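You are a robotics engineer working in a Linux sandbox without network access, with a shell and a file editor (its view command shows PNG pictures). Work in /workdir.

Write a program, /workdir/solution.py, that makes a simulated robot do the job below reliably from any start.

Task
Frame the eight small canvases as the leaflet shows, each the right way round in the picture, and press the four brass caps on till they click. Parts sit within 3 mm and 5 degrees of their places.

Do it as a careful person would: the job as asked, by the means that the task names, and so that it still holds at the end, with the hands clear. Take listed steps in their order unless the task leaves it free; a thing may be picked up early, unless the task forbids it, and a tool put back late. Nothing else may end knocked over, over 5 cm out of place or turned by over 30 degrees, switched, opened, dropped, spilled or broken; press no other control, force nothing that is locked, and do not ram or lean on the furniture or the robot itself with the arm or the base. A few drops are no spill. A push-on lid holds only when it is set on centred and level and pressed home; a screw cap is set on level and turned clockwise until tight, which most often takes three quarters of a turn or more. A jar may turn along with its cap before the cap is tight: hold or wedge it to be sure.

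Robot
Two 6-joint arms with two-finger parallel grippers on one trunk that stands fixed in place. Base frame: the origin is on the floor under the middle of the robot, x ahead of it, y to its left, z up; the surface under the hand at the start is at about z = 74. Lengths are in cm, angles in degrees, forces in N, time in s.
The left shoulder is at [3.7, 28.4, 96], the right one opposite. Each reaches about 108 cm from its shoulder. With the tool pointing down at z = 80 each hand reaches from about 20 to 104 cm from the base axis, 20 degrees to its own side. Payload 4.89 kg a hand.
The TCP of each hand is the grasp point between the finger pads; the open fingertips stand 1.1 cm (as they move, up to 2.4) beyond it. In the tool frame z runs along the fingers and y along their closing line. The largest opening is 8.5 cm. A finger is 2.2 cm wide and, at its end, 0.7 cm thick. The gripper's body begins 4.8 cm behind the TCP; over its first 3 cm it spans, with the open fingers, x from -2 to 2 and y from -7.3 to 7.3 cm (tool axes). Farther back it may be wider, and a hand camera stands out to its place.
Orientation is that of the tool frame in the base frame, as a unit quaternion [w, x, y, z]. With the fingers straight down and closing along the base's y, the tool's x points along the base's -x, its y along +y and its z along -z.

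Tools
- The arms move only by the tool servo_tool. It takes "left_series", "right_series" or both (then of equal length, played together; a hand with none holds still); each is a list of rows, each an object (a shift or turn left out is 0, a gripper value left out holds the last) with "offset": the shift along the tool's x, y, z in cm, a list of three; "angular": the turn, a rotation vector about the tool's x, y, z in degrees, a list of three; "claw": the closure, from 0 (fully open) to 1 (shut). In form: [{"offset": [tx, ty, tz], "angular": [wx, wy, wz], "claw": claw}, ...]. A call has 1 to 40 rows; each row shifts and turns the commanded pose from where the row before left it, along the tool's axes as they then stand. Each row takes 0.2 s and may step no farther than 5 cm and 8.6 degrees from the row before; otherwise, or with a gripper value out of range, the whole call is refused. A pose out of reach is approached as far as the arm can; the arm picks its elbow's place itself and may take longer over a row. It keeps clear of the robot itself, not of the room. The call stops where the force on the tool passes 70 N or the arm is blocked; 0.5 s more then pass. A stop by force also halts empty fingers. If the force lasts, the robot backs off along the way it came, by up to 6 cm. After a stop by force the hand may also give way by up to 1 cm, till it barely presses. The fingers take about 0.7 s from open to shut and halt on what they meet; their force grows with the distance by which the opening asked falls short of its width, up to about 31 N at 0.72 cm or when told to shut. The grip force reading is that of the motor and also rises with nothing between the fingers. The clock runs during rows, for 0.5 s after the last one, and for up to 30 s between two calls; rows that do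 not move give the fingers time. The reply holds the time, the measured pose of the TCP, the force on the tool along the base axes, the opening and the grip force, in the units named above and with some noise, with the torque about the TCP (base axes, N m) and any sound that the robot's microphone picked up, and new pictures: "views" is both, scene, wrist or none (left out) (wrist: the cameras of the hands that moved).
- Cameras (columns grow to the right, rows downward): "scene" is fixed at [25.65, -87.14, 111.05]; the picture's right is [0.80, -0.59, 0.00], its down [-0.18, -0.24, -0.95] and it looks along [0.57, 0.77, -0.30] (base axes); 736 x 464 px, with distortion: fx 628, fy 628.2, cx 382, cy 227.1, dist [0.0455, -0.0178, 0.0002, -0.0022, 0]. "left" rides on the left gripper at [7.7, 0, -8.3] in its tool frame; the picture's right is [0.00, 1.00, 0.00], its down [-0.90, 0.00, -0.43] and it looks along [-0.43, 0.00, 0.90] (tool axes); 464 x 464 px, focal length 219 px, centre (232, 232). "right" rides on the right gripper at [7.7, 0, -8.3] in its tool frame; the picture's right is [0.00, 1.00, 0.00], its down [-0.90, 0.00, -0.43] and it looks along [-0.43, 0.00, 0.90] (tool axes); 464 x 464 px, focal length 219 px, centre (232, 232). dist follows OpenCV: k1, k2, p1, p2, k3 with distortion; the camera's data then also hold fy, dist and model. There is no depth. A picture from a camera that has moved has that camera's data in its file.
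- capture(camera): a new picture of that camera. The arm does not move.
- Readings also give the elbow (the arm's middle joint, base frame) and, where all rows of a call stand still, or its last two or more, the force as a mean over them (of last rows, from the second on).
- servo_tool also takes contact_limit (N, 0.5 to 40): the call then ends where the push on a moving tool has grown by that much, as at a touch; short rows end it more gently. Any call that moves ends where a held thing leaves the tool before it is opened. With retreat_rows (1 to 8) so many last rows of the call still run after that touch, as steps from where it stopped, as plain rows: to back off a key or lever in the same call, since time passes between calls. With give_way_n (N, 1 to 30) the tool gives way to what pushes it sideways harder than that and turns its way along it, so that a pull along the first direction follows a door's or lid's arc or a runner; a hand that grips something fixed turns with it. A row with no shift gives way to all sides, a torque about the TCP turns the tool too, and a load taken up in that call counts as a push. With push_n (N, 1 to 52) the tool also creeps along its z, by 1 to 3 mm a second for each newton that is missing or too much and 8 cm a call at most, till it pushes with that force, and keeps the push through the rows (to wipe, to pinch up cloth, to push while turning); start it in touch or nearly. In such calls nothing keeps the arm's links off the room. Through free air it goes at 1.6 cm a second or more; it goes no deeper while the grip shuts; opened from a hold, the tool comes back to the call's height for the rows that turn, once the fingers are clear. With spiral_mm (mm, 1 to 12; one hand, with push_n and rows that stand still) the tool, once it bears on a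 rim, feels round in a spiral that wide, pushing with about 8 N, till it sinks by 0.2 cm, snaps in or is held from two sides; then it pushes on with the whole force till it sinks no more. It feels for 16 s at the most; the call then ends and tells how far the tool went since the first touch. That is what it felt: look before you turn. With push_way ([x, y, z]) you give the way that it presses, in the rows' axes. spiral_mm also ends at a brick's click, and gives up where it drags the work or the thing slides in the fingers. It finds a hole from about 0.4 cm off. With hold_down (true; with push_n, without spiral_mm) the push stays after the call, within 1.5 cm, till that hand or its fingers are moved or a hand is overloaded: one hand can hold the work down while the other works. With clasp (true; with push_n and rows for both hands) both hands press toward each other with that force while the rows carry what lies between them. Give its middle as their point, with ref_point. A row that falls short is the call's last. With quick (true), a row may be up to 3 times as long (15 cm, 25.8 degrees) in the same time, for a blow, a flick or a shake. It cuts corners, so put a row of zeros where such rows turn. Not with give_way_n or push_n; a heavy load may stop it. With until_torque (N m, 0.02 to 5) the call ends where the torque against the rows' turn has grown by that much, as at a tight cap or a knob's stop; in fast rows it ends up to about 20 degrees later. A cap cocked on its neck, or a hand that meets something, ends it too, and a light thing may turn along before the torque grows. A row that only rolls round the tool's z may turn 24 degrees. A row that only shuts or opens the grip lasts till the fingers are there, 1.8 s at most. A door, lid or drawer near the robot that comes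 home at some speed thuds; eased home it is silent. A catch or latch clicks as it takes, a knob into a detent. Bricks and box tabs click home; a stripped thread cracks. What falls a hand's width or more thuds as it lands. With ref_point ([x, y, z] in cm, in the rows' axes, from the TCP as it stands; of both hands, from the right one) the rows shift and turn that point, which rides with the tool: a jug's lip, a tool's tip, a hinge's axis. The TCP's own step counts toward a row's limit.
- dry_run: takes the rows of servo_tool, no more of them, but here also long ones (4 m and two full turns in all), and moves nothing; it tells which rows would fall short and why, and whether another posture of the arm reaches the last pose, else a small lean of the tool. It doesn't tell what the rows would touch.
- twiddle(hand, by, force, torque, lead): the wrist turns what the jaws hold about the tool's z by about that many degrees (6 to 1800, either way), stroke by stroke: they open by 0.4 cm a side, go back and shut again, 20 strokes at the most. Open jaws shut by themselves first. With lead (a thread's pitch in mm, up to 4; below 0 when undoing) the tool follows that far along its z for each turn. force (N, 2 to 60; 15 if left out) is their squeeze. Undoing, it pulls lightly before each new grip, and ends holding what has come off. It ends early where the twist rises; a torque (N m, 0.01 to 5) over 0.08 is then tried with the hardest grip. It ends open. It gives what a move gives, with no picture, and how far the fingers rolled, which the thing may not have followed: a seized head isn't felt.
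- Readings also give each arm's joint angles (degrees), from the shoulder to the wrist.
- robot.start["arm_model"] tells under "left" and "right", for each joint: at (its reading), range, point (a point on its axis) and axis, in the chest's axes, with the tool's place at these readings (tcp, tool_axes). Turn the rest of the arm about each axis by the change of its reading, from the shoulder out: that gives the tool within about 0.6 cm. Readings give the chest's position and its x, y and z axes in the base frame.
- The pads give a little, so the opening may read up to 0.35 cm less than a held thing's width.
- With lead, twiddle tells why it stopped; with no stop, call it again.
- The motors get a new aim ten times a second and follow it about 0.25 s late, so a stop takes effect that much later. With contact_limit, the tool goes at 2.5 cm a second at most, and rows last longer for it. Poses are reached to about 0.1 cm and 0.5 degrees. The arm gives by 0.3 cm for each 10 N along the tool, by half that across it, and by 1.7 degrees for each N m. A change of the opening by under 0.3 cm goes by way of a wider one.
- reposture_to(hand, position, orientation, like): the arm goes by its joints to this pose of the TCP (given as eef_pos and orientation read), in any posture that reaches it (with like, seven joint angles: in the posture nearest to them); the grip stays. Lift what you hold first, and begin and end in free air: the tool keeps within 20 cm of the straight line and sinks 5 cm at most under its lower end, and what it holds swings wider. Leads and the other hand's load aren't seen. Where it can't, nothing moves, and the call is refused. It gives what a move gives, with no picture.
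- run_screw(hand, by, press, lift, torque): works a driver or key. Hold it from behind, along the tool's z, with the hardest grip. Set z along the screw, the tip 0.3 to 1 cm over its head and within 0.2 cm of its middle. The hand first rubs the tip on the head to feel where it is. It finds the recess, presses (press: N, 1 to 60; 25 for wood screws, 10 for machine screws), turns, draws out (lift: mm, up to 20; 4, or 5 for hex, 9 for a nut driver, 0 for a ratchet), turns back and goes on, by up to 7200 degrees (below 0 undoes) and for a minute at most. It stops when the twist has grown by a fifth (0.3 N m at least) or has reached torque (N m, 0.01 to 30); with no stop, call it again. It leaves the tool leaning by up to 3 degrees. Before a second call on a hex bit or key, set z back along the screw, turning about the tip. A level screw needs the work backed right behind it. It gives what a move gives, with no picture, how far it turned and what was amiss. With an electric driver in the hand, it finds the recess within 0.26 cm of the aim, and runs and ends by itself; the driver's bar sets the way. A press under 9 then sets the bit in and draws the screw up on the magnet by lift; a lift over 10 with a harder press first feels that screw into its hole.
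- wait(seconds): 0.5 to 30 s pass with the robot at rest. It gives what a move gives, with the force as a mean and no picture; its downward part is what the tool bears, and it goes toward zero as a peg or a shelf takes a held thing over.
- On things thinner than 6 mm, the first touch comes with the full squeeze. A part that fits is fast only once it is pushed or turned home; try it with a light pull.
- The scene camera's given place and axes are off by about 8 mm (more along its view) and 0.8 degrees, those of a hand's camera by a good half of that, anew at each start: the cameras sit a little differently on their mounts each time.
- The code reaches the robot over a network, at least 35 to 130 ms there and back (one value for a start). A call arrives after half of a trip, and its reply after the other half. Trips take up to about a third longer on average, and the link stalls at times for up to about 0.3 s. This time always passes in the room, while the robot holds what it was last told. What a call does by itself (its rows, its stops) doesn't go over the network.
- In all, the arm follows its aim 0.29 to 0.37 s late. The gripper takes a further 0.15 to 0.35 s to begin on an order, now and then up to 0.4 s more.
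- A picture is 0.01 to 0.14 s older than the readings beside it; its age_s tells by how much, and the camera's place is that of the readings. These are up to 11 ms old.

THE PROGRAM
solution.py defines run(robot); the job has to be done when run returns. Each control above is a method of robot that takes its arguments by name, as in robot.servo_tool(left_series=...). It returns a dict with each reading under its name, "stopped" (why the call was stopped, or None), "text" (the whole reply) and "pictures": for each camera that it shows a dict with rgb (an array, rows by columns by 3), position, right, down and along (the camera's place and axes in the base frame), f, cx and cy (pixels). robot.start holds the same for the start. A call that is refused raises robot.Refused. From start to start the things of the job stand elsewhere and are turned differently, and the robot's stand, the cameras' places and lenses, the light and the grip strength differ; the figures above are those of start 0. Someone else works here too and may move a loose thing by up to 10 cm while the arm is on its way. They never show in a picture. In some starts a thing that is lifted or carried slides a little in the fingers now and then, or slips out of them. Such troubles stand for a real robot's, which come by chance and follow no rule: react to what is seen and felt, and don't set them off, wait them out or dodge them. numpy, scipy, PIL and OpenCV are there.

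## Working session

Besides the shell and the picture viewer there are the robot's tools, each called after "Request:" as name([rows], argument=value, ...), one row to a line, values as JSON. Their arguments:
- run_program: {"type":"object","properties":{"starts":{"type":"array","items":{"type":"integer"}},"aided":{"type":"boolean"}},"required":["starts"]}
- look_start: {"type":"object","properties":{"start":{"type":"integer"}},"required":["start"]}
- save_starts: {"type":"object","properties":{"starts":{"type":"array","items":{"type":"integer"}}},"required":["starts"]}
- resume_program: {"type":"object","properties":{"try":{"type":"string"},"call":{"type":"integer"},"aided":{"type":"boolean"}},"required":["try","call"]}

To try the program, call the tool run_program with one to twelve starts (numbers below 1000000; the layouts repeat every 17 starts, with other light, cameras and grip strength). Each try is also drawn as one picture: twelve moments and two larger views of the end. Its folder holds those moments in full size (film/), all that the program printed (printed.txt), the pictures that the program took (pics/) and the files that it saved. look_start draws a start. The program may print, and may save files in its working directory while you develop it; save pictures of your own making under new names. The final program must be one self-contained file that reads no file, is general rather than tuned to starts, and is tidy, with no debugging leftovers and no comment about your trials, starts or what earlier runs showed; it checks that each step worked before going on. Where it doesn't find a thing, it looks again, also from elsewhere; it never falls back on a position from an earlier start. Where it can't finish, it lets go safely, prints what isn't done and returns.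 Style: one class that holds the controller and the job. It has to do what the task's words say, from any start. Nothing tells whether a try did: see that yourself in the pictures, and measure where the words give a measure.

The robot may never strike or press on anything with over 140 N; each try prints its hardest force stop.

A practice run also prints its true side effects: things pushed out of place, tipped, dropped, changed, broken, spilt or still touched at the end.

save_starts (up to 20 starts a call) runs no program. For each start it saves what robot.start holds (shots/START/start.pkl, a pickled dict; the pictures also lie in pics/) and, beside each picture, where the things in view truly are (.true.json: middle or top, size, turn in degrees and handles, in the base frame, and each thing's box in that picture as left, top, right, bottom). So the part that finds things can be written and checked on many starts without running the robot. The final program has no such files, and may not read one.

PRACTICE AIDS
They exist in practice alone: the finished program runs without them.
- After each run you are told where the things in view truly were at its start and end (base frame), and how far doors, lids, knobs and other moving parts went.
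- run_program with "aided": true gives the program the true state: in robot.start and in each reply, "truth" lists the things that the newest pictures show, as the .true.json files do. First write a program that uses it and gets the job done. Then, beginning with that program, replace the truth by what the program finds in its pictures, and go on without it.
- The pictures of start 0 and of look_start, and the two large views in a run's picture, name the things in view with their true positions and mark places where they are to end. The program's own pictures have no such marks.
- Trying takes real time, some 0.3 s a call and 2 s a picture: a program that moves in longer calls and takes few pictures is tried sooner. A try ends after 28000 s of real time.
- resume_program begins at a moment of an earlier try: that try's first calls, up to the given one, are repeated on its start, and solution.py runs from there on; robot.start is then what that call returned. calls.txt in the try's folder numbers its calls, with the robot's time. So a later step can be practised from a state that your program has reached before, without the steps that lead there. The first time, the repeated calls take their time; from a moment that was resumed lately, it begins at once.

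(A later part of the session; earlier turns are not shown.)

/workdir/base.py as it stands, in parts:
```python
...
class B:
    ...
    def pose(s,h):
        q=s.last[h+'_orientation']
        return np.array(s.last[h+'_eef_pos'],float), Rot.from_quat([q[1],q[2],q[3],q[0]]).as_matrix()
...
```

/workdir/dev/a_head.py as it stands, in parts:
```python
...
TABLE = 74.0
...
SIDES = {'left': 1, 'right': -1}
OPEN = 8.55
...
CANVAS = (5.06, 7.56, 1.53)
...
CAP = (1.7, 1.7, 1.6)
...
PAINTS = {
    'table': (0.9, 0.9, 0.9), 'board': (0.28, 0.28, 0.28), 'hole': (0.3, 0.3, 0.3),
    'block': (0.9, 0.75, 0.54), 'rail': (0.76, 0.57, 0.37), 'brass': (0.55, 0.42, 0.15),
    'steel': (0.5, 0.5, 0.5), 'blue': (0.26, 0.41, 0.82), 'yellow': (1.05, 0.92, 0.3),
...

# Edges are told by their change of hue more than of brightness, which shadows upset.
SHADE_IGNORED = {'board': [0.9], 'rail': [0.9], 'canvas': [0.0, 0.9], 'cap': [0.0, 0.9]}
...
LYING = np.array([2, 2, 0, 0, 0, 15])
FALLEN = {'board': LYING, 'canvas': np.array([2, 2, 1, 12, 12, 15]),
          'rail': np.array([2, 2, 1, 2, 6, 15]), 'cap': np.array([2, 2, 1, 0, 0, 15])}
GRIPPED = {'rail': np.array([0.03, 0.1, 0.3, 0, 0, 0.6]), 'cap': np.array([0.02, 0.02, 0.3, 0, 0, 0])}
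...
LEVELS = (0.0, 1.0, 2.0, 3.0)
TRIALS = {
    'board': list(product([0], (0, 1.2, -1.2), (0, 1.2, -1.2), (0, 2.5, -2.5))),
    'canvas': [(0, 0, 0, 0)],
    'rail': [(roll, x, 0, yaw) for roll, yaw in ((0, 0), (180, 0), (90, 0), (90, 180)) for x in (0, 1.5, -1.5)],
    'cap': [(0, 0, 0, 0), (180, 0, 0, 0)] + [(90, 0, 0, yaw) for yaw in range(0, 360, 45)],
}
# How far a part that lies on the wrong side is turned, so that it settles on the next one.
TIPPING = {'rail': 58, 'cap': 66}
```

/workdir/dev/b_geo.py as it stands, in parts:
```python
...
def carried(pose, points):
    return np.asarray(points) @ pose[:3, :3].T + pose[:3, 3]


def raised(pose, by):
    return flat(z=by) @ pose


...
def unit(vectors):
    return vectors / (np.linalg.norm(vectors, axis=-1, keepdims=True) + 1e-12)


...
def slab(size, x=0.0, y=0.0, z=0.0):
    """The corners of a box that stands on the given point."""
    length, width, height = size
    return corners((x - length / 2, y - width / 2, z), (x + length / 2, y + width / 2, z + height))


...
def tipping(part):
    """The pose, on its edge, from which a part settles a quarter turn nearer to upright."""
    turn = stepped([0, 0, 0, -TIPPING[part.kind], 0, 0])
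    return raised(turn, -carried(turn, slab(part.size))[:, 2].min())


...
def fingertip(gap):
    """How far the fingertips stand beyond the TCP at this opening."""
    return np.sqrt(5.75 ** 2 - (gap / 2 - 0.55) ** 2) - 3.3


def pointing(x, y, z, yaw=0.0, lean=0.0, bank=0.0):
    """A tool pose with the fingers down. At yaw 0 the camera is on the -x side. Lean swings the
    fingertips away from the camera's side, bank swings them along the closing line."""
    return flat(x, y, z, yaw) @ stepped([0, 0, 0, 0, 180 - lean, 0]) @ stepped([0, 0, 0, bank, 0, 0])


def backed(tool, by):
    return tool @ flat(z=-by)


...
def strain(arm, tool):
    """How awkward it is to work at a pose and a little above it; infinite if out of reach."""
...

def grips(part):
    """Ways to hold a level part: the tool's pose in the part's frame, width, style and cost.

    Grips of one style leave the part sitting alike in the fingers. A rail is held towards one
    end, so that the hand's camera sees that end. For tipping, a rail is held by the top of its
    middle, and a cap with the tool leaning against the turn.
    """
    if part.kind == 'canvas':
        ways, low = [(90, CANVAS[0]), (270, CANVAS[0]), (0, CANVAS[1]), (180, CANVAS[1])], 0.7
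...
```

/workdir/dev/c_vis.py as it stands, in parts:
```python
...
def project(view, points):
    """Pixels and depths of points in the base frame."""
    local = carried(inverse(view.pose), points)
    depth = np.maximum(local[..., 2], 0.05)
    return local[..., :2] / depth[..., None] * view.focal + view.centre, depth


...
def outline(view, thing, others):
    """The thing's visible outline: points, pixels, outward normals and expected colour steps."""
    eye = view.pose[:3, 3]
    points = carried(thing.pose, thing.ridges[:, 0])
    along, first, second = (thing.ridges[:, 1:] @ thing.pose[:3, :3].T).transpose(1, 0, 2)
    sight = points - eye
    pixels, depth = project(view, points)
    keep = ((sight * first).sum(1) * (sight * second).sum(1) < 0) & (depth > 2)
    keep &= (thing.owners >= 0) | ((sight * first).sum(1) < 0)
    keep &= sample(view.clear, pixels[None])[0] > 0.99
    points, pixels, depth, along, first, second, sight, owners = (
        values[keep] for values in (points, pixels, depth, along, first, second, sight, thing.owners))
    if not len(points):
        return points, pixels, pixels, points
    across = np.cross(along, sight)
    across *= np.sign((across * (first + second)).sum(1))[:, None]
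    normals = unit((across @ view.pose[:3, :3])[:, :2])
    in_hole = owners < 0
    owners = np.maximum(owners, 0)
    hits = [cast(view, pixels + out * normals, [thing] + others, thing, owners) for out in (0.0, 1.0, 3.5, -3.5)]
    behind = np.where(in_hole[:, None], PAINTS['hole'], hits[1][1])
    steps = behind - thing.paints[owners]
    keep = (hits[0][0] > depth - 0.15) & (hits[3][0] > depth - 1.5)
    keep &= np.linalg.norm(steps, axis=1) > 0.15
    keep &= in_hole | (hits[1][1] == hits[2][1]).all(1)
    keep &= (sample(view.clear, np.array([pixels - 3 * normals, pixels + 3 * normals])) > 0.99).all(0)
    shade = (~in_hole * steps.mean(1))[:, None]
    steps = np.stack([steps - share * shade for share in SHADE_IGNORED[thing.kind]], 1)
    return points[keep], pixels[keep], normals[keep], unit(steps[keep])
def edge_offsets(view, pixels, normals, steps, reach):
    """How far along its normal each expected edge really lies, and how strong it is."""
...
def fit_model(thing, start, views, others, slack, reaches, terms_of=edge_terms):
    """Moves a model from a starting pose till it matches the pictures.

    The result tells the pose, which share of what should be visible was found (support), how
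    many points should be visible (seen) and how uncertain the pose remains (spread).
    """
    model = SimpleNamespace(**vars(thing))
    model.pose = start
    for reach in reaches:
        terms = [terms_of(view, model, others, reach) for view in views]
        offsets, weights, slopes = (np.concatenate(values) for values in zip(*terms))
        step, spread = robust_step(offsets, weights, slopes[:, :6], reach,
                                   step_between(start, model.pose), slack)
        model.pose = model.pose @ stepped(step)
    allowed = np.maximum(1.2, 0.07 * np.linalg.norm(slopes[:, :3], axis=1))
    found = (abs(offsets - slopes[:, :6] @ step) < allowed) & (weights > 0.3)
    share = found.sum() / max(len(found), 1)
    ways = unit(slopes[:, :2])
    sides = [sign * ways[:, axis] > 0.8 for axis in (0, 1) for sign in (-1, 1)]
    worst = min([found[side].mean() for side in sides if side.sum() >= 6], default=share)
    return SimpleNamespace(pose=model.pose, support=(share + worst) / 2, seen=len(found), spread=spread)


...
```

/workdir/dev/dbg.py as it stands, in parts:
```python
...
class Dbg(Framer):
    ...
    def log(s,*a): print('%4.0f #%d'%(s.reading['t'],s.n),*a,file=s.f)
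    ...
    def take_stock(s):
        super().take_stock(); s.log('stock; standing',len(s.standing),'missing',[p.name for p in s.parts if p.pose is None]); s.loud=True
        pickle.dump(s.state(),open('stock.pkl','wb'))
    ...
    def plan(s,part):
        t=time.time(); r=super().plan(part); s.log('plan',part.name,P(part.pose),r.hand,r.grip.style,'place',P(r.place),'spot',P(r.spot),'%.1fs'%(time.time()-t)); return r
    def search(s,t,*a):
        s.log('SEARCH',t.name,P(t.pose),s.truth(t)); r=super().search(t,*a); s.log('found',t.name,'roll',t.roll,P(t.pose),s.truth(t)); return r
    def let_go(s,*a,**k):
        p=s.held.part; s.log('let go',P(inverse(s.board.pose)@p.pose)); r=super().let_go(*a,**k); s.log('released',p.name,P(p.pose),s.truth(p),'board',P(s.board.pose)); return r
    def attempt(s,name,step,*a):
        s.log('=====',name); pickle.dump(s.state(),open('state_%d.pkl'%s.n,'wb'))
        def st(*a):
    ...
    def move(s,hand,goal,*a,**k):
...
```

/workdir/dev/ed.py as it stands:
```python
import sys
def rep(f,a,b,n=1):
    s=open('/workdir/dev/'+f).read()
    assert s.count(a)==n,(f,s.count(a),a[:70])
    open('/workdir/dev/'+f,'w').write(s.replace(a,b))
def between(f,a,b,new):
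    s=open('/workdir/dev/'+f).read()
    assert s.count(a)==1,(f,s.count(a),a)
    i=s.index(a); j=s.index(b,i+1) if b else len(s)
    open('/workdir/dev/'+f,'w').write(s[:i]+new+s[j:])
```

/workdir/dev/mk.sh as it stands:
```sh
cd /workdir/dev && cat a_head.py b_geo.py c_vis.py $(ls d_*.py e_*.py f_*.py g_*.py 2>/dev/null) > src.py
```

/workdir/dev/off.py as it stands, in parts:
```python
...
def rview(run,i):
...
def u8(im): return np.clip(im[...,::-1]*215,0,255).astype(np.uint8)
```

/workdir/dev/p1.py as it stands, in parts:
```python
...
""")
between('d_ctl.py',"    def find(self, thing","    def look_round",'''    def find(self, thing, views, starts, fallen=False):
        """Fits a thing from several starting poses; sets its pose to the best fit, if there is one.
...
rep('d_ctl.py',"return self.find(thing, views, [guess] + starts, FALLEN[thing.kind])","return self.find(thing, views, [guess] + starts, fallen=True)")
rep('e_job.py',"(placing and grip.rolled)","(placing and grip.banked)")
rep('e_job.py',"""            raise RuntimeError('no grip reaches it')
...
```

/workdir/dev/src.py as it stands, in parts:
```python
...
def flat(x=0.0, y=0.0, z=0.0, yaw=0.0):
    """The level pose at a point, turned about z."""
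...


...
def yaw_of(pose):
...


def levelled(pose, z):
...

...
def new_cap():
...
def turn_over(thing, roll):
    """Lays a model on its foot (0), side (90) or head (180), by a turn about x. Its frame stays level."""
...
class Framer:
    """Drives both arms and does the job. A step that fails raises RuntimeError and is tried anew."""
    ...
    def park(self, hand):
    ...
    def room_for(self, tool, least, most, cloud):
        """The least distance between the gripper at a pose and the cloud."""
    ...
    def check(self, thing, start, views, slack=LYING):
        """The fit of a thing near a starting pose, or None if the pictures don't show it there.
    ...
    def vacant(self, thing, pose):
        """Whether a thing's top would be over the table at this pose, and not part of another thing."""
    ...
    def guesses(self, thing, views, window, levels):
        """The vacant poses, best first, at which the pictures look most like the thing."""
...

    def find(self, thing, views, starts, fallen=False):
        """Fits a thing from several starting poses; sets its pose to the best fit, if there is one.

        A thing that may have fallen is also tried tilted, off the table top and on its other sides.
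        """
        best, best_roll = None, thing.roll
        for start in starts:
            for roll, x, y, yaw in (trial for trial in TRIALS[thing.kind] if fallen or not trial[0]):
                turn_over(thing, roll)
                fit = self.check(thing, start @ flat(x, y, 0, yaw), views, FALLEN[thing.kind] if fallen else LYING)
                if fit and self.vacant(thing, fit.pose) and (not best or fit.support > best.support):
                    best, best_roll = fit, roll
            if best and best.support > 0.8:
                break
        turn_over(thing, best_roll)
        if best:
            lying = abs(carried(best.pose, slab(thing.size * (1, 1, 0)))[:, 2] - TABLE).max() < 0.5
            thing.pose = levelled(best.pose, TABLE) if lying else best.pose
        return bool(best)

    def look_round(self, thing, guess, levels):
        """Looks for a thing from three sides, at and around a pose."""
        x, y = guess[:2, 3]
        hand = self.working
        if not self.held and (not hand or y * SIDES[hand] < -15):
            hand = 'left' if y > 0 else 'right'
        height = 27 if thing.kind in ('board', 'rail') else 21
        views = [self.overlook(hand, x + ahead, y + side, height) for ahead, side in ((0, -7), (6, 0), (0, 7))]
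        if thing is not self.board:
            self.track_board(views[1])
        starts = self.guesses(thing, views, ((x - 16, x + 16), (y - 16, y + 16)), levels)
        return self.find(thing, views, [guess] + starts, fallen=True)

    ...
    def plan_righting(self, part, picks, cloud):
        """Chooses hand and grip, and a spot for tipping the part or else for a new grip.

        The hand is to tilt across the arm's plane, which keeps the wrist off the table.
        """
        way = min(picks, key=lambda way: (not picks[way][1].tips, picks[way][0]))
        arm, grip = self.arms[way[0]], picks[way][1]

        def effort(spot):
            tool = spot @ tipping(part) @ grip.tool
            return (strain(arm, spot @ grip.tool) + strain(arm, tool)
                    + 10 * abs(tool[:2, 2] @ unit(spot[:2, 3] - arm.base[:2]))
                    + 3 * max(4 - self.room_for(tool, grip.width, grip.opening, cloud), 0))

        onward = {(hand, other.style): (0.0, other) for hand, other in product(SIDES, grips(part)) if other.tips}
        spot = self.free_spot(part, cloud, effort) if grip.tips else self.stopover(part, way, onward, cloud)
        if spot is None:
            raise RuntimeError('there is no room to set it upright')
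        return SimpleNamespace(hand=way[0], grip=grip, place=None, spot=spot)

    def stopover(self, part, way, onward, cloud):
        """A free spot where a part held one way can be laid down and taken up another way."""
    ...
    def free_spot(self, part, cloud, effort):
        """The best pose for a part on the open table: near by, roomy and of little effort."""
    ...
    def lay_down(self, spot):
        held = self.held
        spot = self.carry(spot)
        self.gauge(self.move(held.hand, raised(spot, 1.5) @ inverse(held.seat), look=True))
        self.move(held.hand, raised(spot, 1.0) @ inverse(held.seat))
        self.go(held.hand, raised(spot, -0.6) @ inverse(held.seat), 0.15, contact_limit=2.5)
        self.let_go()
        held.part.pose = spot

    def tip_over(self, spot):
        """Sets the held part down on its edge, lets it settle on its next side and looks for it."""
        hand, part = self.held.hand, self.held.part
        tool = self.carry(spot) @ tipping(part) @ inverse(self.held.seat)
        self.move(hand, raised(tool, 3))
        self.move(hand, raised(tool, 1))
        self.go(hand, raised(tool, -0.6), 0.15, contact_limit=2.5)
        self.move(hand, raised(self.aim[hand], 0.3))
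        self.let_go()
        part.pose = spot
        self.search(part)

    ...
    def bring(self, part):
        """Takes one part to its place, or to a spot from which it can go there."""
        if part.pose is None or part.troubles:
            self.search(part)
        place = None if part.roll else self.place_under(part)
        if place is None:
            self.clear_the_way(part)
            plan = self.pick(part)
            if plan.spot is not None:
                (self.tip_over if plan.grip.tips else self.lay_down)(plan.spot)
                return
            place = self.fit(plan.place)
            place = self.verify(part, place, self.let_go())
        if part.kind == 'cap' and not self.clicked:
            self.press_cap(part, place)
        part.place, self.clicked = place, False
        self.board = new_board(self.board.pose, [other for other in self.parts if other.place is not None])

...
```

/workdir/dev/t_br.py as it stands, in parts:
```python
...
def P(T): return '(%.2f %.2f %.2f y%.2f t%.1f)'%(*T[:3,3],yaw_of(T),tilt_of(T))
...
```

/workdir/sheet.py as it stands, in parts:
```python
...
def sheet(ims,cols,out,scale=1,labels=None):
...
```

```bash
cd /workdir/dev; grep -A45 'SEARCH cap' ../runs/019_start3/log.txt | grep 'fit' | cut -c1-120 | head -12;  grep -A25 'SEARCH cap' ../runs/019_start8/log.txt | grep 'fit' | cut -c1-120 | head -12; cat > t_cap2.py <<'EOF'
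from t_br import *
ims=[];lab=[]
for run,xy,up in (('019s3',(87.13,-44.53),(92.67,-19.23)),('019s8',(65.25,-2.38),(93.07,-33.06))):
    for i in range(22,28):
        v=rview(run,i); c=np.array([*(up if i<24 else xy),74.8]); px,_=project(v,c)
        d=np.linalg.norm(v.pose[:3,3]-c); r=int(2.2*v.focal/d)
        im=cv2.getRectSubPix(u8(v.image),(2*r,2*r),tuple(map(float,px)))
        ims.append(cv2.resize(im,(240,240),interpolation=cv2.INTER_CUBIC)); lab.append('%s:%d d%.0f'%(run,i,d))
sheet(ims,6,'/workdir/v/a.png',1,lab)
EOF
python t_cap2.py
```

```text
 149 #47     fit  board v26 r0 sup 0.00 n 0 d [0 0 0 0 0 0]
 149 #47     fit  cap v26 r0 sup 0.00 n 100 d [0 0 0 0 0 0]
 149 #47     fit  cap v26 r180 sup 0.00 n 172 d [0 0 0 0 0 0]
 149 #47     fit  cap v26 r90 sup 0.06 n 140 d [0 .92 .25 0 0 5.81]
 149 #47     fit  cap v26 r90 sup 0.03 n 116 d [.38 .59 .36 0 0 -.57]
 149 #47     fit  cap v26 r90 sup 0.00 n 137 d [0 0 0 0 0 0]
 149 #47     fit  cap v26 r90 sup 0.00 n 155 d [0 0 0 0 0 0]
 149 #47     fit  cap v26 r90 sup 0.00 n 140 d [0 0 0 0 0 0]
 149 #47     fit  cap v26 r90 sup 0.00 n 140 d [0 0 0 0 0 0]
 149 #47     fit  cap v26 r90 sup 0.00 n 164 d [0 0 0 0 0 0]
 149 #47     fit  cap v26 r90 sup 0.03 n 142 d [-.69 .35 .27 0 0 4.33]
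 149 #47     fit  cap v26 r0 sup 1.00 n 100 d [-.12 -.03 .36 0 0 -2.93]
 141 #47     fit  cap v26 r0 sup 0.85 n 98 d [-.34 .91 .19 0 0 .18]
 141 #47     fit  cap v26 r180 sup 0.13 n 172 d [-.28 .04 -.76 0 0 -3.17]
 141 #47     fit  cap v26 r90 sup 0.72 n 140 d [-.35 .78 .04 0 0 2.14]
 141 #47     fit  cap v26 r90 sup 0.41 n 142 d [.35 .71 0 0 0 -13.6]
 141 #47     fit  cap v26 r90 sup 0.62 n 166 d [.89 .28 .05 0 0 -5.91]
 141 #47     fit  cap v26 r90 sup 0.63 n 166 d [.85 -.43 .10 0 0 -45.3]
 141 #47     fit  cap v26 r90 sup 0.78 n 164 d [.33 -1.02 0 0 0 -2.25]
 141 #47     fit  cap v26 r90 sup 0.08 n 142 d [.30 .20 -.05 0 0 -3.29]
 141 #47     fit  cap v26 r90 sup 0.76 n 118 d [-.92 -.39 -.09 0 0 1.60]
 141 #47     fit  cap v26 r90 sup 0.42 n 140 d [-.88 .22 -.01 0 0 10.5]
 174 #65     fit  board v32 r0 sup 0.58 n 15 d [-.01 -.01 0 0 0 0]
 174 #65     fit  board v32 r0 sup 1.00 n 21 d [-.18 -.05 0 0 0 .28]
```

View /workdir/v/a.png

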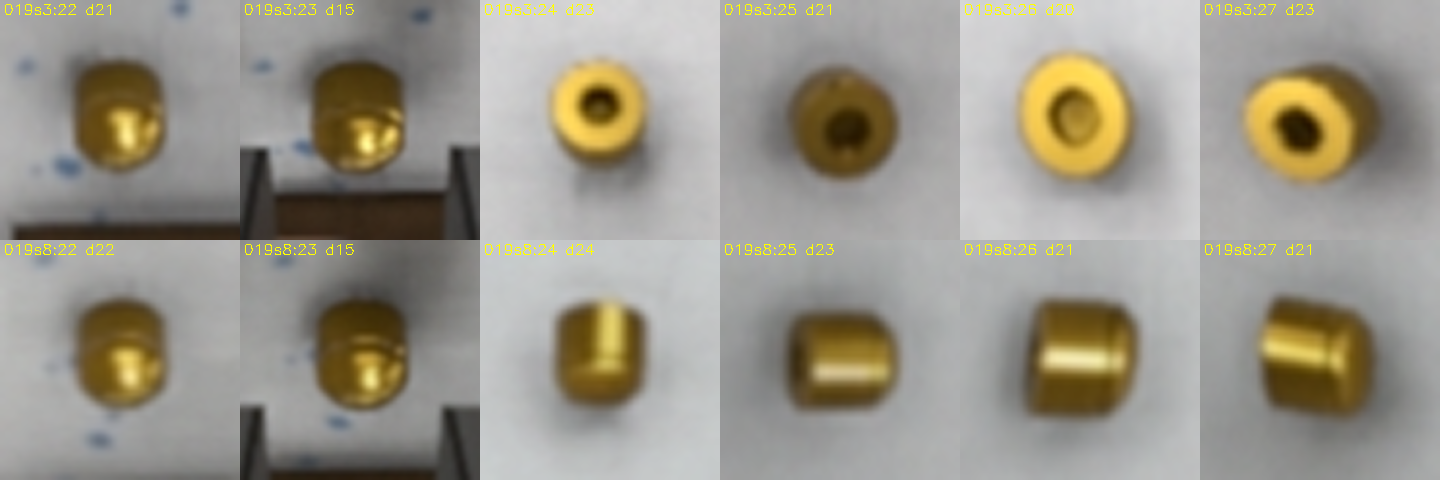

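```bash
cd /workdir/dev; cat > p2.py <<'EOF'
from ed import *
rep('a_head.py',"""    'table': (0.9, 0.9, 0.9), 'board': (0.28, 0.28, 0.28), 'hole': (0.3, 0.3, 0.3),
""","""    'table': (0.9, 0.9, 0.9), 'board': (0.28, 0.28, 0.28),
""")
rep('a_head.py',"""# Edges are told""","""HOLES = {'rail': (0.3, 0.3, 0.3), 'cap': (0.15, 0.1, 0.03)}

# Edges are told""")
rep('a_head.py',"""}

HOLES""","""}
HOLES""")
rep('c_vis.py',"PAINTS['hole']","HOLES.get(thing.kind, 0)")
rep('c_vis.py',"""    return SimpleNamespace(pose=model.pose, support=(share + worst) / 2, seen=len(found), spread=spread)""",
"""    return SimpleNamespace(pose=model.pose, support=(share + worst) / 2, seen=len(found), spread=spread, res=(offsets - slopes[:, :6] @ step), w=weights)""")
EOF
python p2.py; sh mk.sh; cat > t_cap3.py <<'EOF'
from t_br import *
import src
def test(run,ids,xy,note):
    V=[rview(run,i) for i in ids]; f=Framer.__new__(Framer); f.board=V[0].objs[0]; f.parts=[o for o in V[0].all[1:] if np.linalg.norm(o.pose[:2,3]-xy)>2.9]; f.table=V[0].table
    c=new_cap(); x,y=xy
    G=f.guesses(c,V,((x-6,x+6),(y-6,y+6)),LEVELS); print(run,note,[P(g) for g in G[:3]])
    for slack in (np.array([2,2,1,0,0,15]),np.array([2,2,0,0,0,30])):
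      R=[]
      for roll,_,_,yaw in TRIALS['cap']:
        turn_over(c,roll); r=f.check(c,levelled(G[0],TABLE)@flat(yaw=yaw),V,slack)
        if r: R.append((round(float(np.mean(np.exp(-.5*(r.res/.6)**2)*(r.w>.3))),2),round(r.support,2),roll,round(yaw_of(r.pose)),round(r.pose[2,3]-TABLE,2),round(r.res.mean(),2)))
      print('   ',*[' '.join(map(str,r))+' |' for r in sorted(R)[::-1][:5]], 'upright',[' '.join(map(str,r)) for r in R if r[2]==0])
if __name__=='__main__':
    test('019s3',(25,26,27),(87.13,-44.53),'head')
    test('019s8',(25,26,27),(65.25,-2.38),'side')
    test('019s3',(22,23),(92.67,-19.23),'upright')
    test('019s8',(22,23),(93.07,-33.06),'upright')
EOF
python t_cap3.py; grep -l 'SEARCH cap' ../runs/01[4-8]*/log.txt
```

```text
019s3 head ['(87.13 -44.53 74.00 y0.00 t0.0)', '(87.13 -44.53 75.00 y0.00 t0.0)', '(87.13 -44.28 76.00 y0.00 t0.0)']
    0.92 1.0 0 -4 0.36 0.1 | 0.85 0.95 180 -3 -0.02 0.17 | 0.64 0.76 90 -134 -0.08 -0.03 | 0.63 0.74 90 -117 -0.01 0.01 | 0.53 0.69 90 5 0.28 -0.47 | upright ['0.92 1.0 0 -4 0.36 0.1']
    0.85 0.95 180 0 -0.0 0.17 | 0.64 0.75 90 -138 -0.0 -0.0 | 0.63 0.76 90 -120 -0.0 -0.02 | 0.59 0.82 0 -5 0.0 -0.01 | 0.53 0.64 90 -167 -0.0 -0.29 | upright ['0.59 0.82 0 -5 0.0 -0.01']
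019s8 side ['(65.25 -2.38 74.00 y0.00 t0.0)', '(65.25 -2.38 75.00 y0.00 t0.0)', '(65.25 -2.63 76.00 y0.00 t0.0)']
    0.74 0.83 90 -151 -0.01 -0.3 | 0.74 0.79 90 -153 -0.01 -0.3 | 0.69 0.79 90 -56 -0.09 0.0 | 0.69 0.75 90 -62 -0.08 0.01 | 0.65 0.72 0 -1 0.19 0.15 | upright ['0.65 0.72 0 -1 0.19 0.15']
    0.74 0.82 90 -152 -0.0 -0.3 | 0.74 0.8 90 -152 -0.0 -0.3 | 0.69 0.79 90 -56 -0.0 -0.03 | 0.68 0.8 90 -59 -0.0 -0.02 | 0.61 0.68 0 -9 0.0 0.23 | upright ['0.61 0.68 0 -9 0.0 0.23']
019s3 upright ['(92.67 -19.23 74.00 y0.00 t0.0)', '(92.67 -20.73 75.00 y0.00 t0.0)', '(90.92 -24.98 75.00 y0.00 t0.0)']
    0.9 1.0 0 -1 0.19 0.01 | 0.88 1.0 90 1 0.02 -0.01 | 0.85 0.94 90 -5 0.01 -0.01 | 0.59 0.65 180 0 -0.15 -0.56 | upright ['0.9 1.0 0 -1 0.19 0.01']
    0.88 1.0 90 2 0.0 0.01 | 0.88 1.0 90 0 0.0 0.02 | 0.82 0.79 0 0 0.0 0.2 | 0.76 0.84 90 -91 -0.0 0.05 | 0.7 0.77 90 89 -0.0 0.08 | upright ['0.82 0.79 0 0 0.0 0.2']
019s8 upright ['(93.07 -33.31 74.00 y0.00 t0.0)', '(93.07 -34.56 75.00 y0.00 t0.0)', '(95.82 -37.56 75.00 y0.00 t0.0)']
    upright []
    0.92 1.0 0 -3 0.0 0.1 | 0.91 0.97 90 4 -0.0 -0.09 | 0.9 0.94 90 6 -0.0 -0.1 | upright ['0.92 1.0 0 -3 0.0 0.1']
../runs/014_start4/log.txt
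../runs/016_start2/log.txt
```

```bash
cd /workdir/dev; cat > t_cap4.py <<'EOF'
from t_br import *
ims=[];lab=[]
for run,ids,xy,roll,yaw in (('019s8',(24,25,26,27),(65.25,-2.38),90,-150),('019s3',(24,25,26,27),(87.13,-44.53),180,0),('019s3',(22,23),(92.67,-19.23),0,0),('019s8',(22,23),(93.07,-33.06),0,0)):
    V=[rview(run,i) for i in ids]; c=new_cap(); turn_over(c,roll)
    r=fit_model(c,flat(*xy,TABLE,yaw),V,[],LYING,(6,4,3,2,2)); c.pose=r.pose; print(P(r.pose),r.support)
    for v,i in zip(V,ids):
        px,_=project(v,np.array([*xy,74.8])); S=12
        x0,y0=np.int32(px)-15
        im=cv2.resize(u8(v.image)[y0:y0+30,x0:x0+30],None,fx=S,fy=S,interpolation=cv2.INTER_CUBIC)
        Pn,pp,n,st=outline(v,c,[]); o,s=edge_offsets(v,pp,n,st,2)
        for p,nn,oo,ss in zip(pp,n,o,s):
            cv2.circle(im,tuple(np.int32((p-(x0,y0)+.5)*S)),2,(255,0,0),-1)
            cv2.circle(im,tuple(np.int32((p+nn*oo-(x0,y0)+.5)*S)),2,(0,255,0) if ss>.07 else (0,0,255),-1)
        ims.append(im); lab.append('%s:%d'%(run,i))
sheet(ims,4,'/workdir/v/a.png',1,lab)
EOF
python t_cap4.py
```

```text
(65.21 -2.29 74.00 y-151.99 t0.0) 0.8796879687968797
(87.13 -44.52 74.00 y-0.24 t0.0) 0.962866015971606
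(92.69 -19.12 74.00 y-0.52 t0.0) 0.8611111111111112
(93.03 -33.01 74.00 y-0.41 t0.0) 1.0
```

View /workdir/v/a.png

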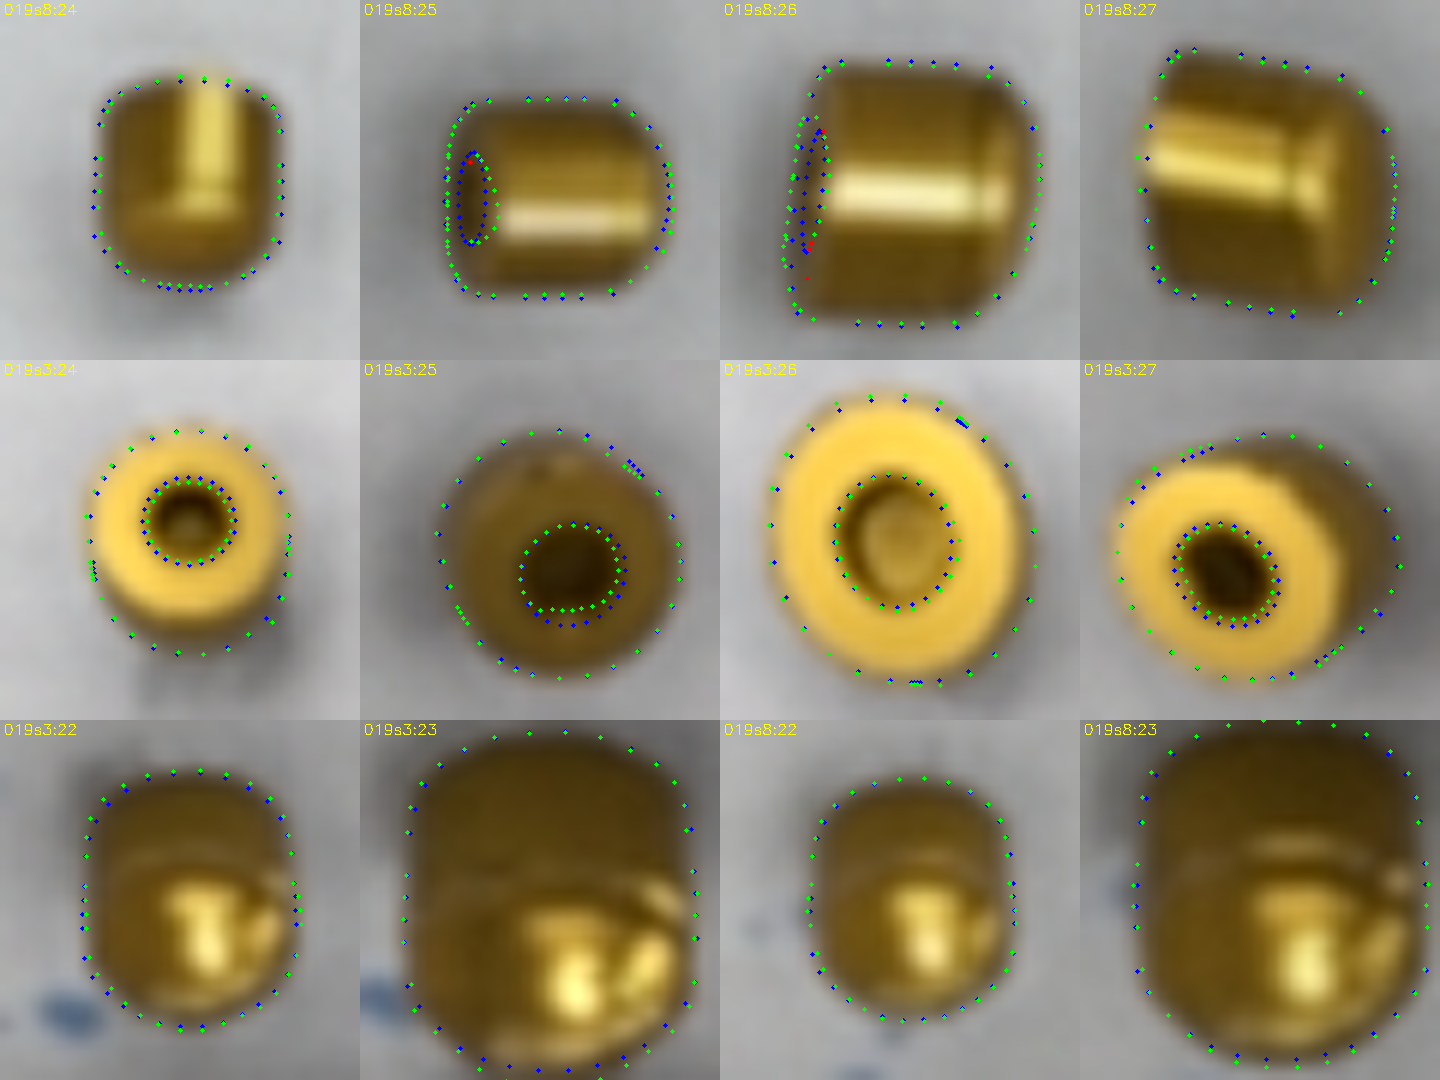

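```bash
cd /workdir/dev; cat > p3.py <<'EOF'
from ed import *
rep('c_vis.py',"""    keep &= (thing.owners >= 0) | ((sight * first).sum(1) < 0)
""","""    keep &= (thing.owners >= 0) | ((unit(sight) * first).sum(1) < -0.45)
""")
rep('c_vis.py',", res=(offsets - slopes[:, :6] @ step), w=weights)",")")
rep('a_head.py',"TIPPING = {'rail': 58, 'cap': 66}","TIPPING = {'rail': 61, 'cap': 84}")
rep('a_head.py',"'cap': np.array([2, 2, 1, 0, 0, 15])}","'cap': np.array([2, 2, 1, 0, 0, 25])}")
between('d_ctl.py',"    def find(self, thing","    def look_round",'''    def find(self, thing, views, starts, fallen=False):
        """Fits a thing from several starting poses; sets its pose to the best fit, if there is one.

        A thing that may have fallen is also tried tilted, off the table top and on its other sides.
        """
        best, best_roll = None, thing.roll
        for start in starts:
            for roll, x, y, yaw in (trial for trial in TRIALS[thing.kind] if fallen or not trial[0]):
                turn_over(thing, roll)
                fit = self.check(thing, start @ flat(x, y, 0, yaw), views, FALLEN[thing.kind] if fallen else LYING)
                if fit and fallen and abs(carried(fit.pose, slab(thing.size * (1, 1, 0)))[:, 2] - TABLE).max() < 0.6:
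                    fit = self.check(thing, levelled(fit.pose, TABLE), views)
                if fit and self.vacant(thing, fit.pose) and (not best or fit.support > best.support):
                    best, best_roll = fit, roll
            if best and best.support > 0.85:
                break
        turn_over(thing, best_roll)
        if best:
            thing.pose = best.pose
        return bool(best)

''')
rep('d_ctl.py',"return self.find(thing, views, [guess] + starts, fallen=True)","return self.find(thing, views, starts + [guess], fallen=True)")
rep('d_ctl.py',"in ((0, -7), (6, 0), (0, 7))]","in ((0, -10), (6, 0), (0, 10))]")
between('b_geo.py',"def grips(part):",None,'''def new_grip(width, yaw, ahead, height, lean, bank, style):
    """A way to hold a part, with the fingertips at a height and so far ahead of its middle."""
    return SimpleNamespace(
        tool=backed(flat(yaw=yaw) @ pointing(ahead, 0, height, 0, lean, bank), fingertip(width)),
        width=width, opening=min(width + (1.85 if bank else 1.0), OPEN), banked=bool(bank), style=style,
        cost=(lean / 20) ** 2 + 2.5 * (width > 7) + (10 + abs(bank) / 4) * bool(bank))


def grips(part):
    """Ways to hold a level part. Grips of one style leave it sitting alike in the fingers.

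    An upright rail is held towards one end, so that the hand's camera sees that end. For
    tipping, a rail is held by the top of its middle, a cap with the tool leaning against the turn.
    """
    slants = [(lean, 0) for lean in range(-42, 28, 6)]
    if part.kind == 'canvas':
        ways, low, tipping_ways = [(90, CANVAS[0]), (270, CANVAS[0]), (0, CANVAS[1]), (180, CANVAS[1])], 0.7, []
    elif part.kind == 'rail':
        ways, low = [(0, part.size[1]), (180, part.size[1])], part.size[2] - 1.28
        slants += [(0, bank) for bank in (-28, -22, -16, -10, 10, 16, 22, 28)]
        tipping_ways = [(width, yaw, 0, part.size[2] - 0.6, 0) for yaw, width in ways]
    else:
        ways, low = [(yaw, CAP[0]) for yaw in range(90, 450, 180 if part.roll == 90 else 15)], 0.25
        tipping_ways = [(CAP[0], 90, 0.1, 0.72, 30)]
    found = [new_grip(*way, 0, 'tipping') for way in tipping_ways if part.roll]
    for (yaw, width), (lean, bank) in product(ways, slants):
        sine, cosine = np.sin(np.radians(lean)), np.cos(np.radians(lean))
        ahead, height = 0.9 * sine, low + (1.1 if part.kind == 'cap' else 0.6) * abs(sine)
        if part.kind == 'rail' and not part.roll:
            above = 10.7 * cosine - 7.7 * sine + height - part.size[2]
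            sight = 7.7 * cosine + 10.7 * sine + above * np.tan(np.radians(18 - lean))
            ahead = min(sight - part.size[0] / 2 - 0.3, 0.0)
        if bank:
            height = 0.3 + 2.5 * abs(np.sin(np.radians(bank)))
        style = (yaw if part.kind == 'canvas' or part.roll else 0, lean, bank)
        found.append(new_grip(width, yaw, ahead, height, lean, bank, style))
    return found
''')
between('e_job.py',"        way = min(picks, key=lambda way: (not picks","        if spot is None:\n            raise RuntimeError('there is no room","""        way = min(picks, key=lambda way: (way[1] != 'tipping', picks[way][0]))
        arm, grip = self.arms[way[0]], picks[way][1]

        def effort(spot):
            tool = spot @ tipping(part) @ grip.tool
            room = self.room_for(tool, grip.width, grip.opening, cloud)
            return (strain(arm, spot @ grip.tool) + strain(arm, tool) + (np.inf if room < 1 else max(4 - room, 0))
                    + 10 * abs(tool[:2, 2] @ unit(spot[:2, 3] - arm.base[:2])))

        if grip.style == 'tipping':
            spot = self.free_spot(part, cloud, effort)
        else:
            spot = self.stopover(part, way, {(hand, 'tipping'): (0.0, None) for hand in SIDES}, cloud)
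""")
rep('e_job.py',"(self.tip_over if plan.grip.tips else self.lay_down)","(self.tip_over if plan.grip.style == 'tipping' else self.lay_down)")
rep('e_job.py',"""        self.move(hand, raised(self.aim[hand], 0.3))
        self.let_go()""","""        self.let_go()""")
EOF
python p3.py; sh mk.sh; cat > t_cap3.py <<'EOF'
from t_br import *
import src
def test(run,ids,xy,note):
    V=[rview(run,i) for i in ids]; f=Framer.__new__(Framer); f.board=V[0].objs[0]; f.parts=[o for o in V[0].all[1:] if np.linalg.norm(o.pose[:2,3]-xy)>2.9]; f.table=V[0].table
    c=new_cap(); x,y=xy
    G=f.guesses(c,V,((x-6,x+6),(y-6,y+6)),LEVELS); R=[]
    old=f.check
    def ch(t,s,v,slack=LYING):
        r=old(t,s,v,slack)
        if r and slack is LYING: R.append((round(r.support,2),t.roll,round(yaw_of(r.pose))))
        return r
    f.check=ch
    print(run,note,f.find(c,V,G,True),c.roll,P(c.pose),sorted(R)[::-1][:6])
if __name__=='__main__':
    test('019s3',(25,26,27),(87.13,-44.53),'head')
    test('019s8',(25,26,27),(65.25,-2.38),'side')
    test('019s3',(22,23),(92.67,-19.23),'upright')
    test('019s8',(22,23),(93.07,-33.06),'upright')
EOF
python t_cap3.py
cat > exp.py <<'EOF'
from src import *
from dbg import P
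def go(d):
    d.take_stock()
    rail=d.parts[8] if d.board.pose[1,3]<0 else d.parts[10]
    caps=sorted(d.parts[12:],key=lambda c:c.pose[0,3])
    for p in (caps[0],rail):
        p.roll=360
        for k in range(3):
            if p.roll==360: d.attempt(p.name,d.bring,p); d.log('STATE',p.name,p.roll)
        if p.roll==90:
            old=grips
            turn_over(p,270); p.pose=p.pose@flat(yaw=180)
            for k in range(3):
                if p.roll==270: d.attempt(p.name,d.bring,p); d.log('STATE',p.name,p.roll)
        for k in range(5):
            if not p.roll: break
            d.attempt(p.name,d.bring,p); d.log('STATE',p.name,p.roll)
    d.park(d.working)
EOF
cp exp.py exp_tip.py
```

```text
019s3 head True 180 (87.13 -44.52 74.00 y-5.07 t0.0) [(np.float64(0.95), 180, -5), (np.float64(0.82), 0, -4), (np.float64(0.81), 90, -123), (np.float64(0.81), 90, -137), (np.float64(0.8), 90, -162), (np.float64(0.78), 90, -36)]
019s8 side True 90 (65.21 -2.29 74.00 y-151.68 t0.0) [(np.float64(1.0), 90, -152), (np.float64(1.0), 90, -152), (np.float64(0.91), 90, 27), (np.float64(0.9), 90, 29), (np.float64(0.83), 90, 113), (np.float64(0.83), 90, 113)]
019s3 upright True 90 (92.69 -19.57 74.00 y1.65 t0.0) [(np.float64(1.0), 90, 2), (np.float64(1.0), 90, 1), (np.float64(0.79), 0, -2), (np.float64(0.62), 180, 7)]Traceback (most recent call last):
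  File "/workdir/dev/t_cap3.py", line 18, in <module>
    test('019s8',(22,23),(93.07,-33.06),'upright')
    ~~~~^^^^^^^^^^^^^^^^^^^^^^^^^^^^^^^^^^^^^^^^^^
  File "/workdir/dev/t_cap3.py", line 13, in test
    print(run,note,f.find(c,V,G,True),c.roll,P(c.pose),sorted(R)[::-1][:6])
                                             ~^^^^^^^^
  File "/workdir/dev/t_br.py", line 2, in P
    def P(T): return '(%.2f %.2f %.2f y%.2f t%.1f)'%(*T[:3,3],yaw_of(T),tilt_of(T))
                                                      ~^^^^^^
TypeError: 'NoneType' object is not subscriptable
```

```bash
cd /workdir/dev; python - <<'EOF'
from ed import *
rep('dbg.py',"    def let_go(s,*a,**k):","""    def find(s,thing,views,starts,fallen=False):
        s.rank={}; loud,s.loud=s.loud,False
        r=super().find(thing,views,starts,fallen); s.loud=loud
        if fallen: s.log('  rank',thing.name,'v%d'%views[0].id,r,*['%s:%.2f'%kv for kv in sorted(s.rank.items(),key=lambda kv:-kv[1])[:4]])
        return r
    def check(s,thing,start,views,slack=LYING):
        r=super().check(thing,start,views,slack)
        if r and hasattr(s,'rank') and (slack is LYING or r.pose[2,3]>TABLE+.6):
            k='r%d%s%s'%(thing.roll,'/%d'%(round(yaw_of(r.pose)/45)*45%360) if thing.roll==90 else '','^' if r.pose[2,3]>TABLE+.3 else ''); s.rank[k]=max(s.rank.get(k,0),r.support)
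        return r
    def let_go(s,*a,**k):""")
rep('exp.py',"    for p in (caps[0],rail):","    for p in caps[1:]+[d.parts[9]]: d.search(p)\n    for p in (caps[0],rail):")
EOF
cp exp.py exp_tip.py
```

```text
(no output)
```

Request:
run_program(starts=[13,14], aided=true)

```text
start 13: the program ran to its end; ended at 496 s after 222 calls; force stops 0; side effects: none; picture: runs/020_start13/film.png
truly, at the start (base frame, cm): backing board middle [86.3, 7.4, 76.2], turned -93.0 degrees; blue mini canvas middle [82.6, 51.6, 74.8], turned -9.0 degrees; yellow mini canvas middle [68.9, 29.8, 74.8], turned -123.0 degrees; orange mini canvas middle [95.8, 42.2, 74.8], turned 99.0 degrees; purple mini canvas middle [82.5, 29.0, 74.8], turned 79.0 degrees; teal mini canvas middle [100.9, 29.7, 74.8], turned -63.0 degrees; green mini canvas middle [71.8, 51.5, 74.8], turned -160.0 degrees; brown mini canvas middle [69.5, 40.6, 74.8], turned -73.0 degrees; red mini canvas middle [81.8, 41.0, 74.8], turned -57.0 degrees; long frame rail middle [78.7, -13.4, 75.2], turned 0.0 degrees; long frame rail middle [81.4, -18.4, 75.2], turned -3.0 degrees; short frame rail middle [75.6, -26.5, 75.2], turned -13.0 degrees; short frame rail middle [72.3, -38.3, 75.2], turned -23.0 degrees; corner cap middle [92.0, -24.1, 74.8], turned -103.0 degrees; corner cap middle [89.8, -39.9, 74.8], turned -160.0 degrees; corner cap middle [94.1, -31.4, 74.8], turned 27.0 degrees
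truly, at the end (base frame, cm): backing board middle [86.3, 7.4, 76.2], turned -93.0 degrees; blue mini canvas middle [82.6, 51.6, 74.8], turned -9.0 degrees; yellow mini canvas middle [68.9, 29.8, 74.8], turned -123.0 degrees; orange mini canvas middle [95.8, 42.2, 74.8], turned 99.0 degrees; purple mini canvas middle [82.5, 29.0, 74.8], turned 79.0 degrees; teal mini canvas middle [100.9, 29.7, 74.8], turned -63.0 degrees; green mini canvas middle [71.8, 51.5, 74.8], turned -160.0 degrees; brown mini canvas middle [69.5, 40.6, 74.8], turned -73.0 degrees; red mini canvas middle [81.8, 41.0, 74.8], turned -57.0 degrees; long frame rail middle [78.7, -13.4, 75.2], turned 0.0 degrees; long frame rail middle [81.4, -18.4, 75.2], turned -3.0 degrees; short frame rail middle [85.4, -7.1, 76.3], turned -3.0 degrees; short frame rail middle [72.3, -38.3, 75.2], turned -23.0 degrees; corner cap middle [92.0, -24.1, 74.8], turned -103.0 degrees; corner cap middle [89.9, -45.7, 74.8], turned -45.0 degrees; corner cap middle [94.1, -31.4, 74.8], turned 27.0 degrees
cap: the arm fell short
cap: the arm fell short
cap: the arm fell short
cap: the arm fell short
cap: the arm fell short
cap: the arm fell short
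cap: the arm fell short
cap: the arm fell short
cap: the arm fell short
cap: the arm fell short
cap: the arm fell short
cap: the arm fell short
short rail: it slipped out of the fingers

start 14: the program ran to its end; ended at 227 s after 63 calls; force stops 0; side effects: none; picture: runs/020_start14/film.png
truly, at the start (base frame, cm): backing board middle [82.5, -5.9, 76.2], turned -104.0 degrees; blue mini canvas middle [77.3, 41.8, 74.8], turned -14.0 degrees; yellow mini canvas middle [70.0, 16.5, 74.8], turned 86.0 degrees; orange mini canvas middle [97.2, 35.1, 74.8], turned 159.0 degrees; purple mini canvas middle [80.1, 18.1, 74.8], turned 95.0 degrees; teal mini canvas middle [92.4, 20.5, 74.8], turned -110.0 degrees; green mini canvas middle [67.3, 42.6, 74.8], turned 67.0 degrees; brown mini canvas middle [69.0, 28.6, 74.8], turned -155.0 degrees; red mini canvas middle [82.2, 30.2, 74.8], turned -62.0 degrees; long frame rail middle [87.0, -27.7, 75.2], turned 0.0 degrees; long frame rail middle [79.7, -31.7, 75.2], turned -1.0 degrees; short frame rail middle [75.4, -39.5, 75.2], turned 5.0 degrees; short frame rail middle [81.9, -51.3, 75.2], turned -168.0 degrees; corner cap middle [90.4, -37.7, 74.8], turned -86.0 degrees; corner cap middle [95.0, -41.1, 74.8], turned -88.0 degrees; corner cap middle [108.7, -35.1, 74.8], turned 122.0 degrees
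truly, at the end (base frame, cm): backing board middle [82.5, -5.9, 76.2], turned -104.0 degrees; blue mini canvas middle [77.3, 41.8, 74.8], turned -14.0 degrees; yellow mini canvas middle [70.0, 16.5, 74.8], turned 86.0 degrees; orange mini canvas middle [97.2, 35.1, 74.8], turned 159.0 degrees; purple mini canvas middle [80.1, 18.1, 74.8], turned 95.0 degrees; teal mini canvas middle [92.4, 20.5, 74.8], turned -110.0 degrees; green mini canvas middle [67.3, 42.6, 74.8], turned 67.0 degrees; red mini canvas middle [82.2, 30.2, 74.8], turned -62.0 degrees; long frame rail middle [87.0, -27.7, 75.2], turned 0.0 degrees; long frame rail middle [79.7, -31.7, 75.2], turned -1.0 degrees; short frame rail middle [75.4, -39.5, 75.2], turned 5.0 degrees; short frame rail middle [81.9, -51.3, 75.2], turned -168.0 degrees; corner cap middle [68.7, -17.3, 78.4], turned -69.0 degrees; corner cap middle [95.0, -41.1, 74.8], turned -88.0 degrees; corner cap middle [108.7, -35.1, 74.8], turned 122.0 degrees; corner cap middle [105.5, -40.3, 74.8], turned -35.0 degrees
long rail: there is no room to set it upright
long rail: there is no room to set it upright
long rail: there is no room to set it upright
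long rail: there is no room to set it upright
long rail: there is no room to set it upright
long rail: there is no room to set it upright
long rail: there is no room to set it upright
long rail: there is no room to set it upright
```

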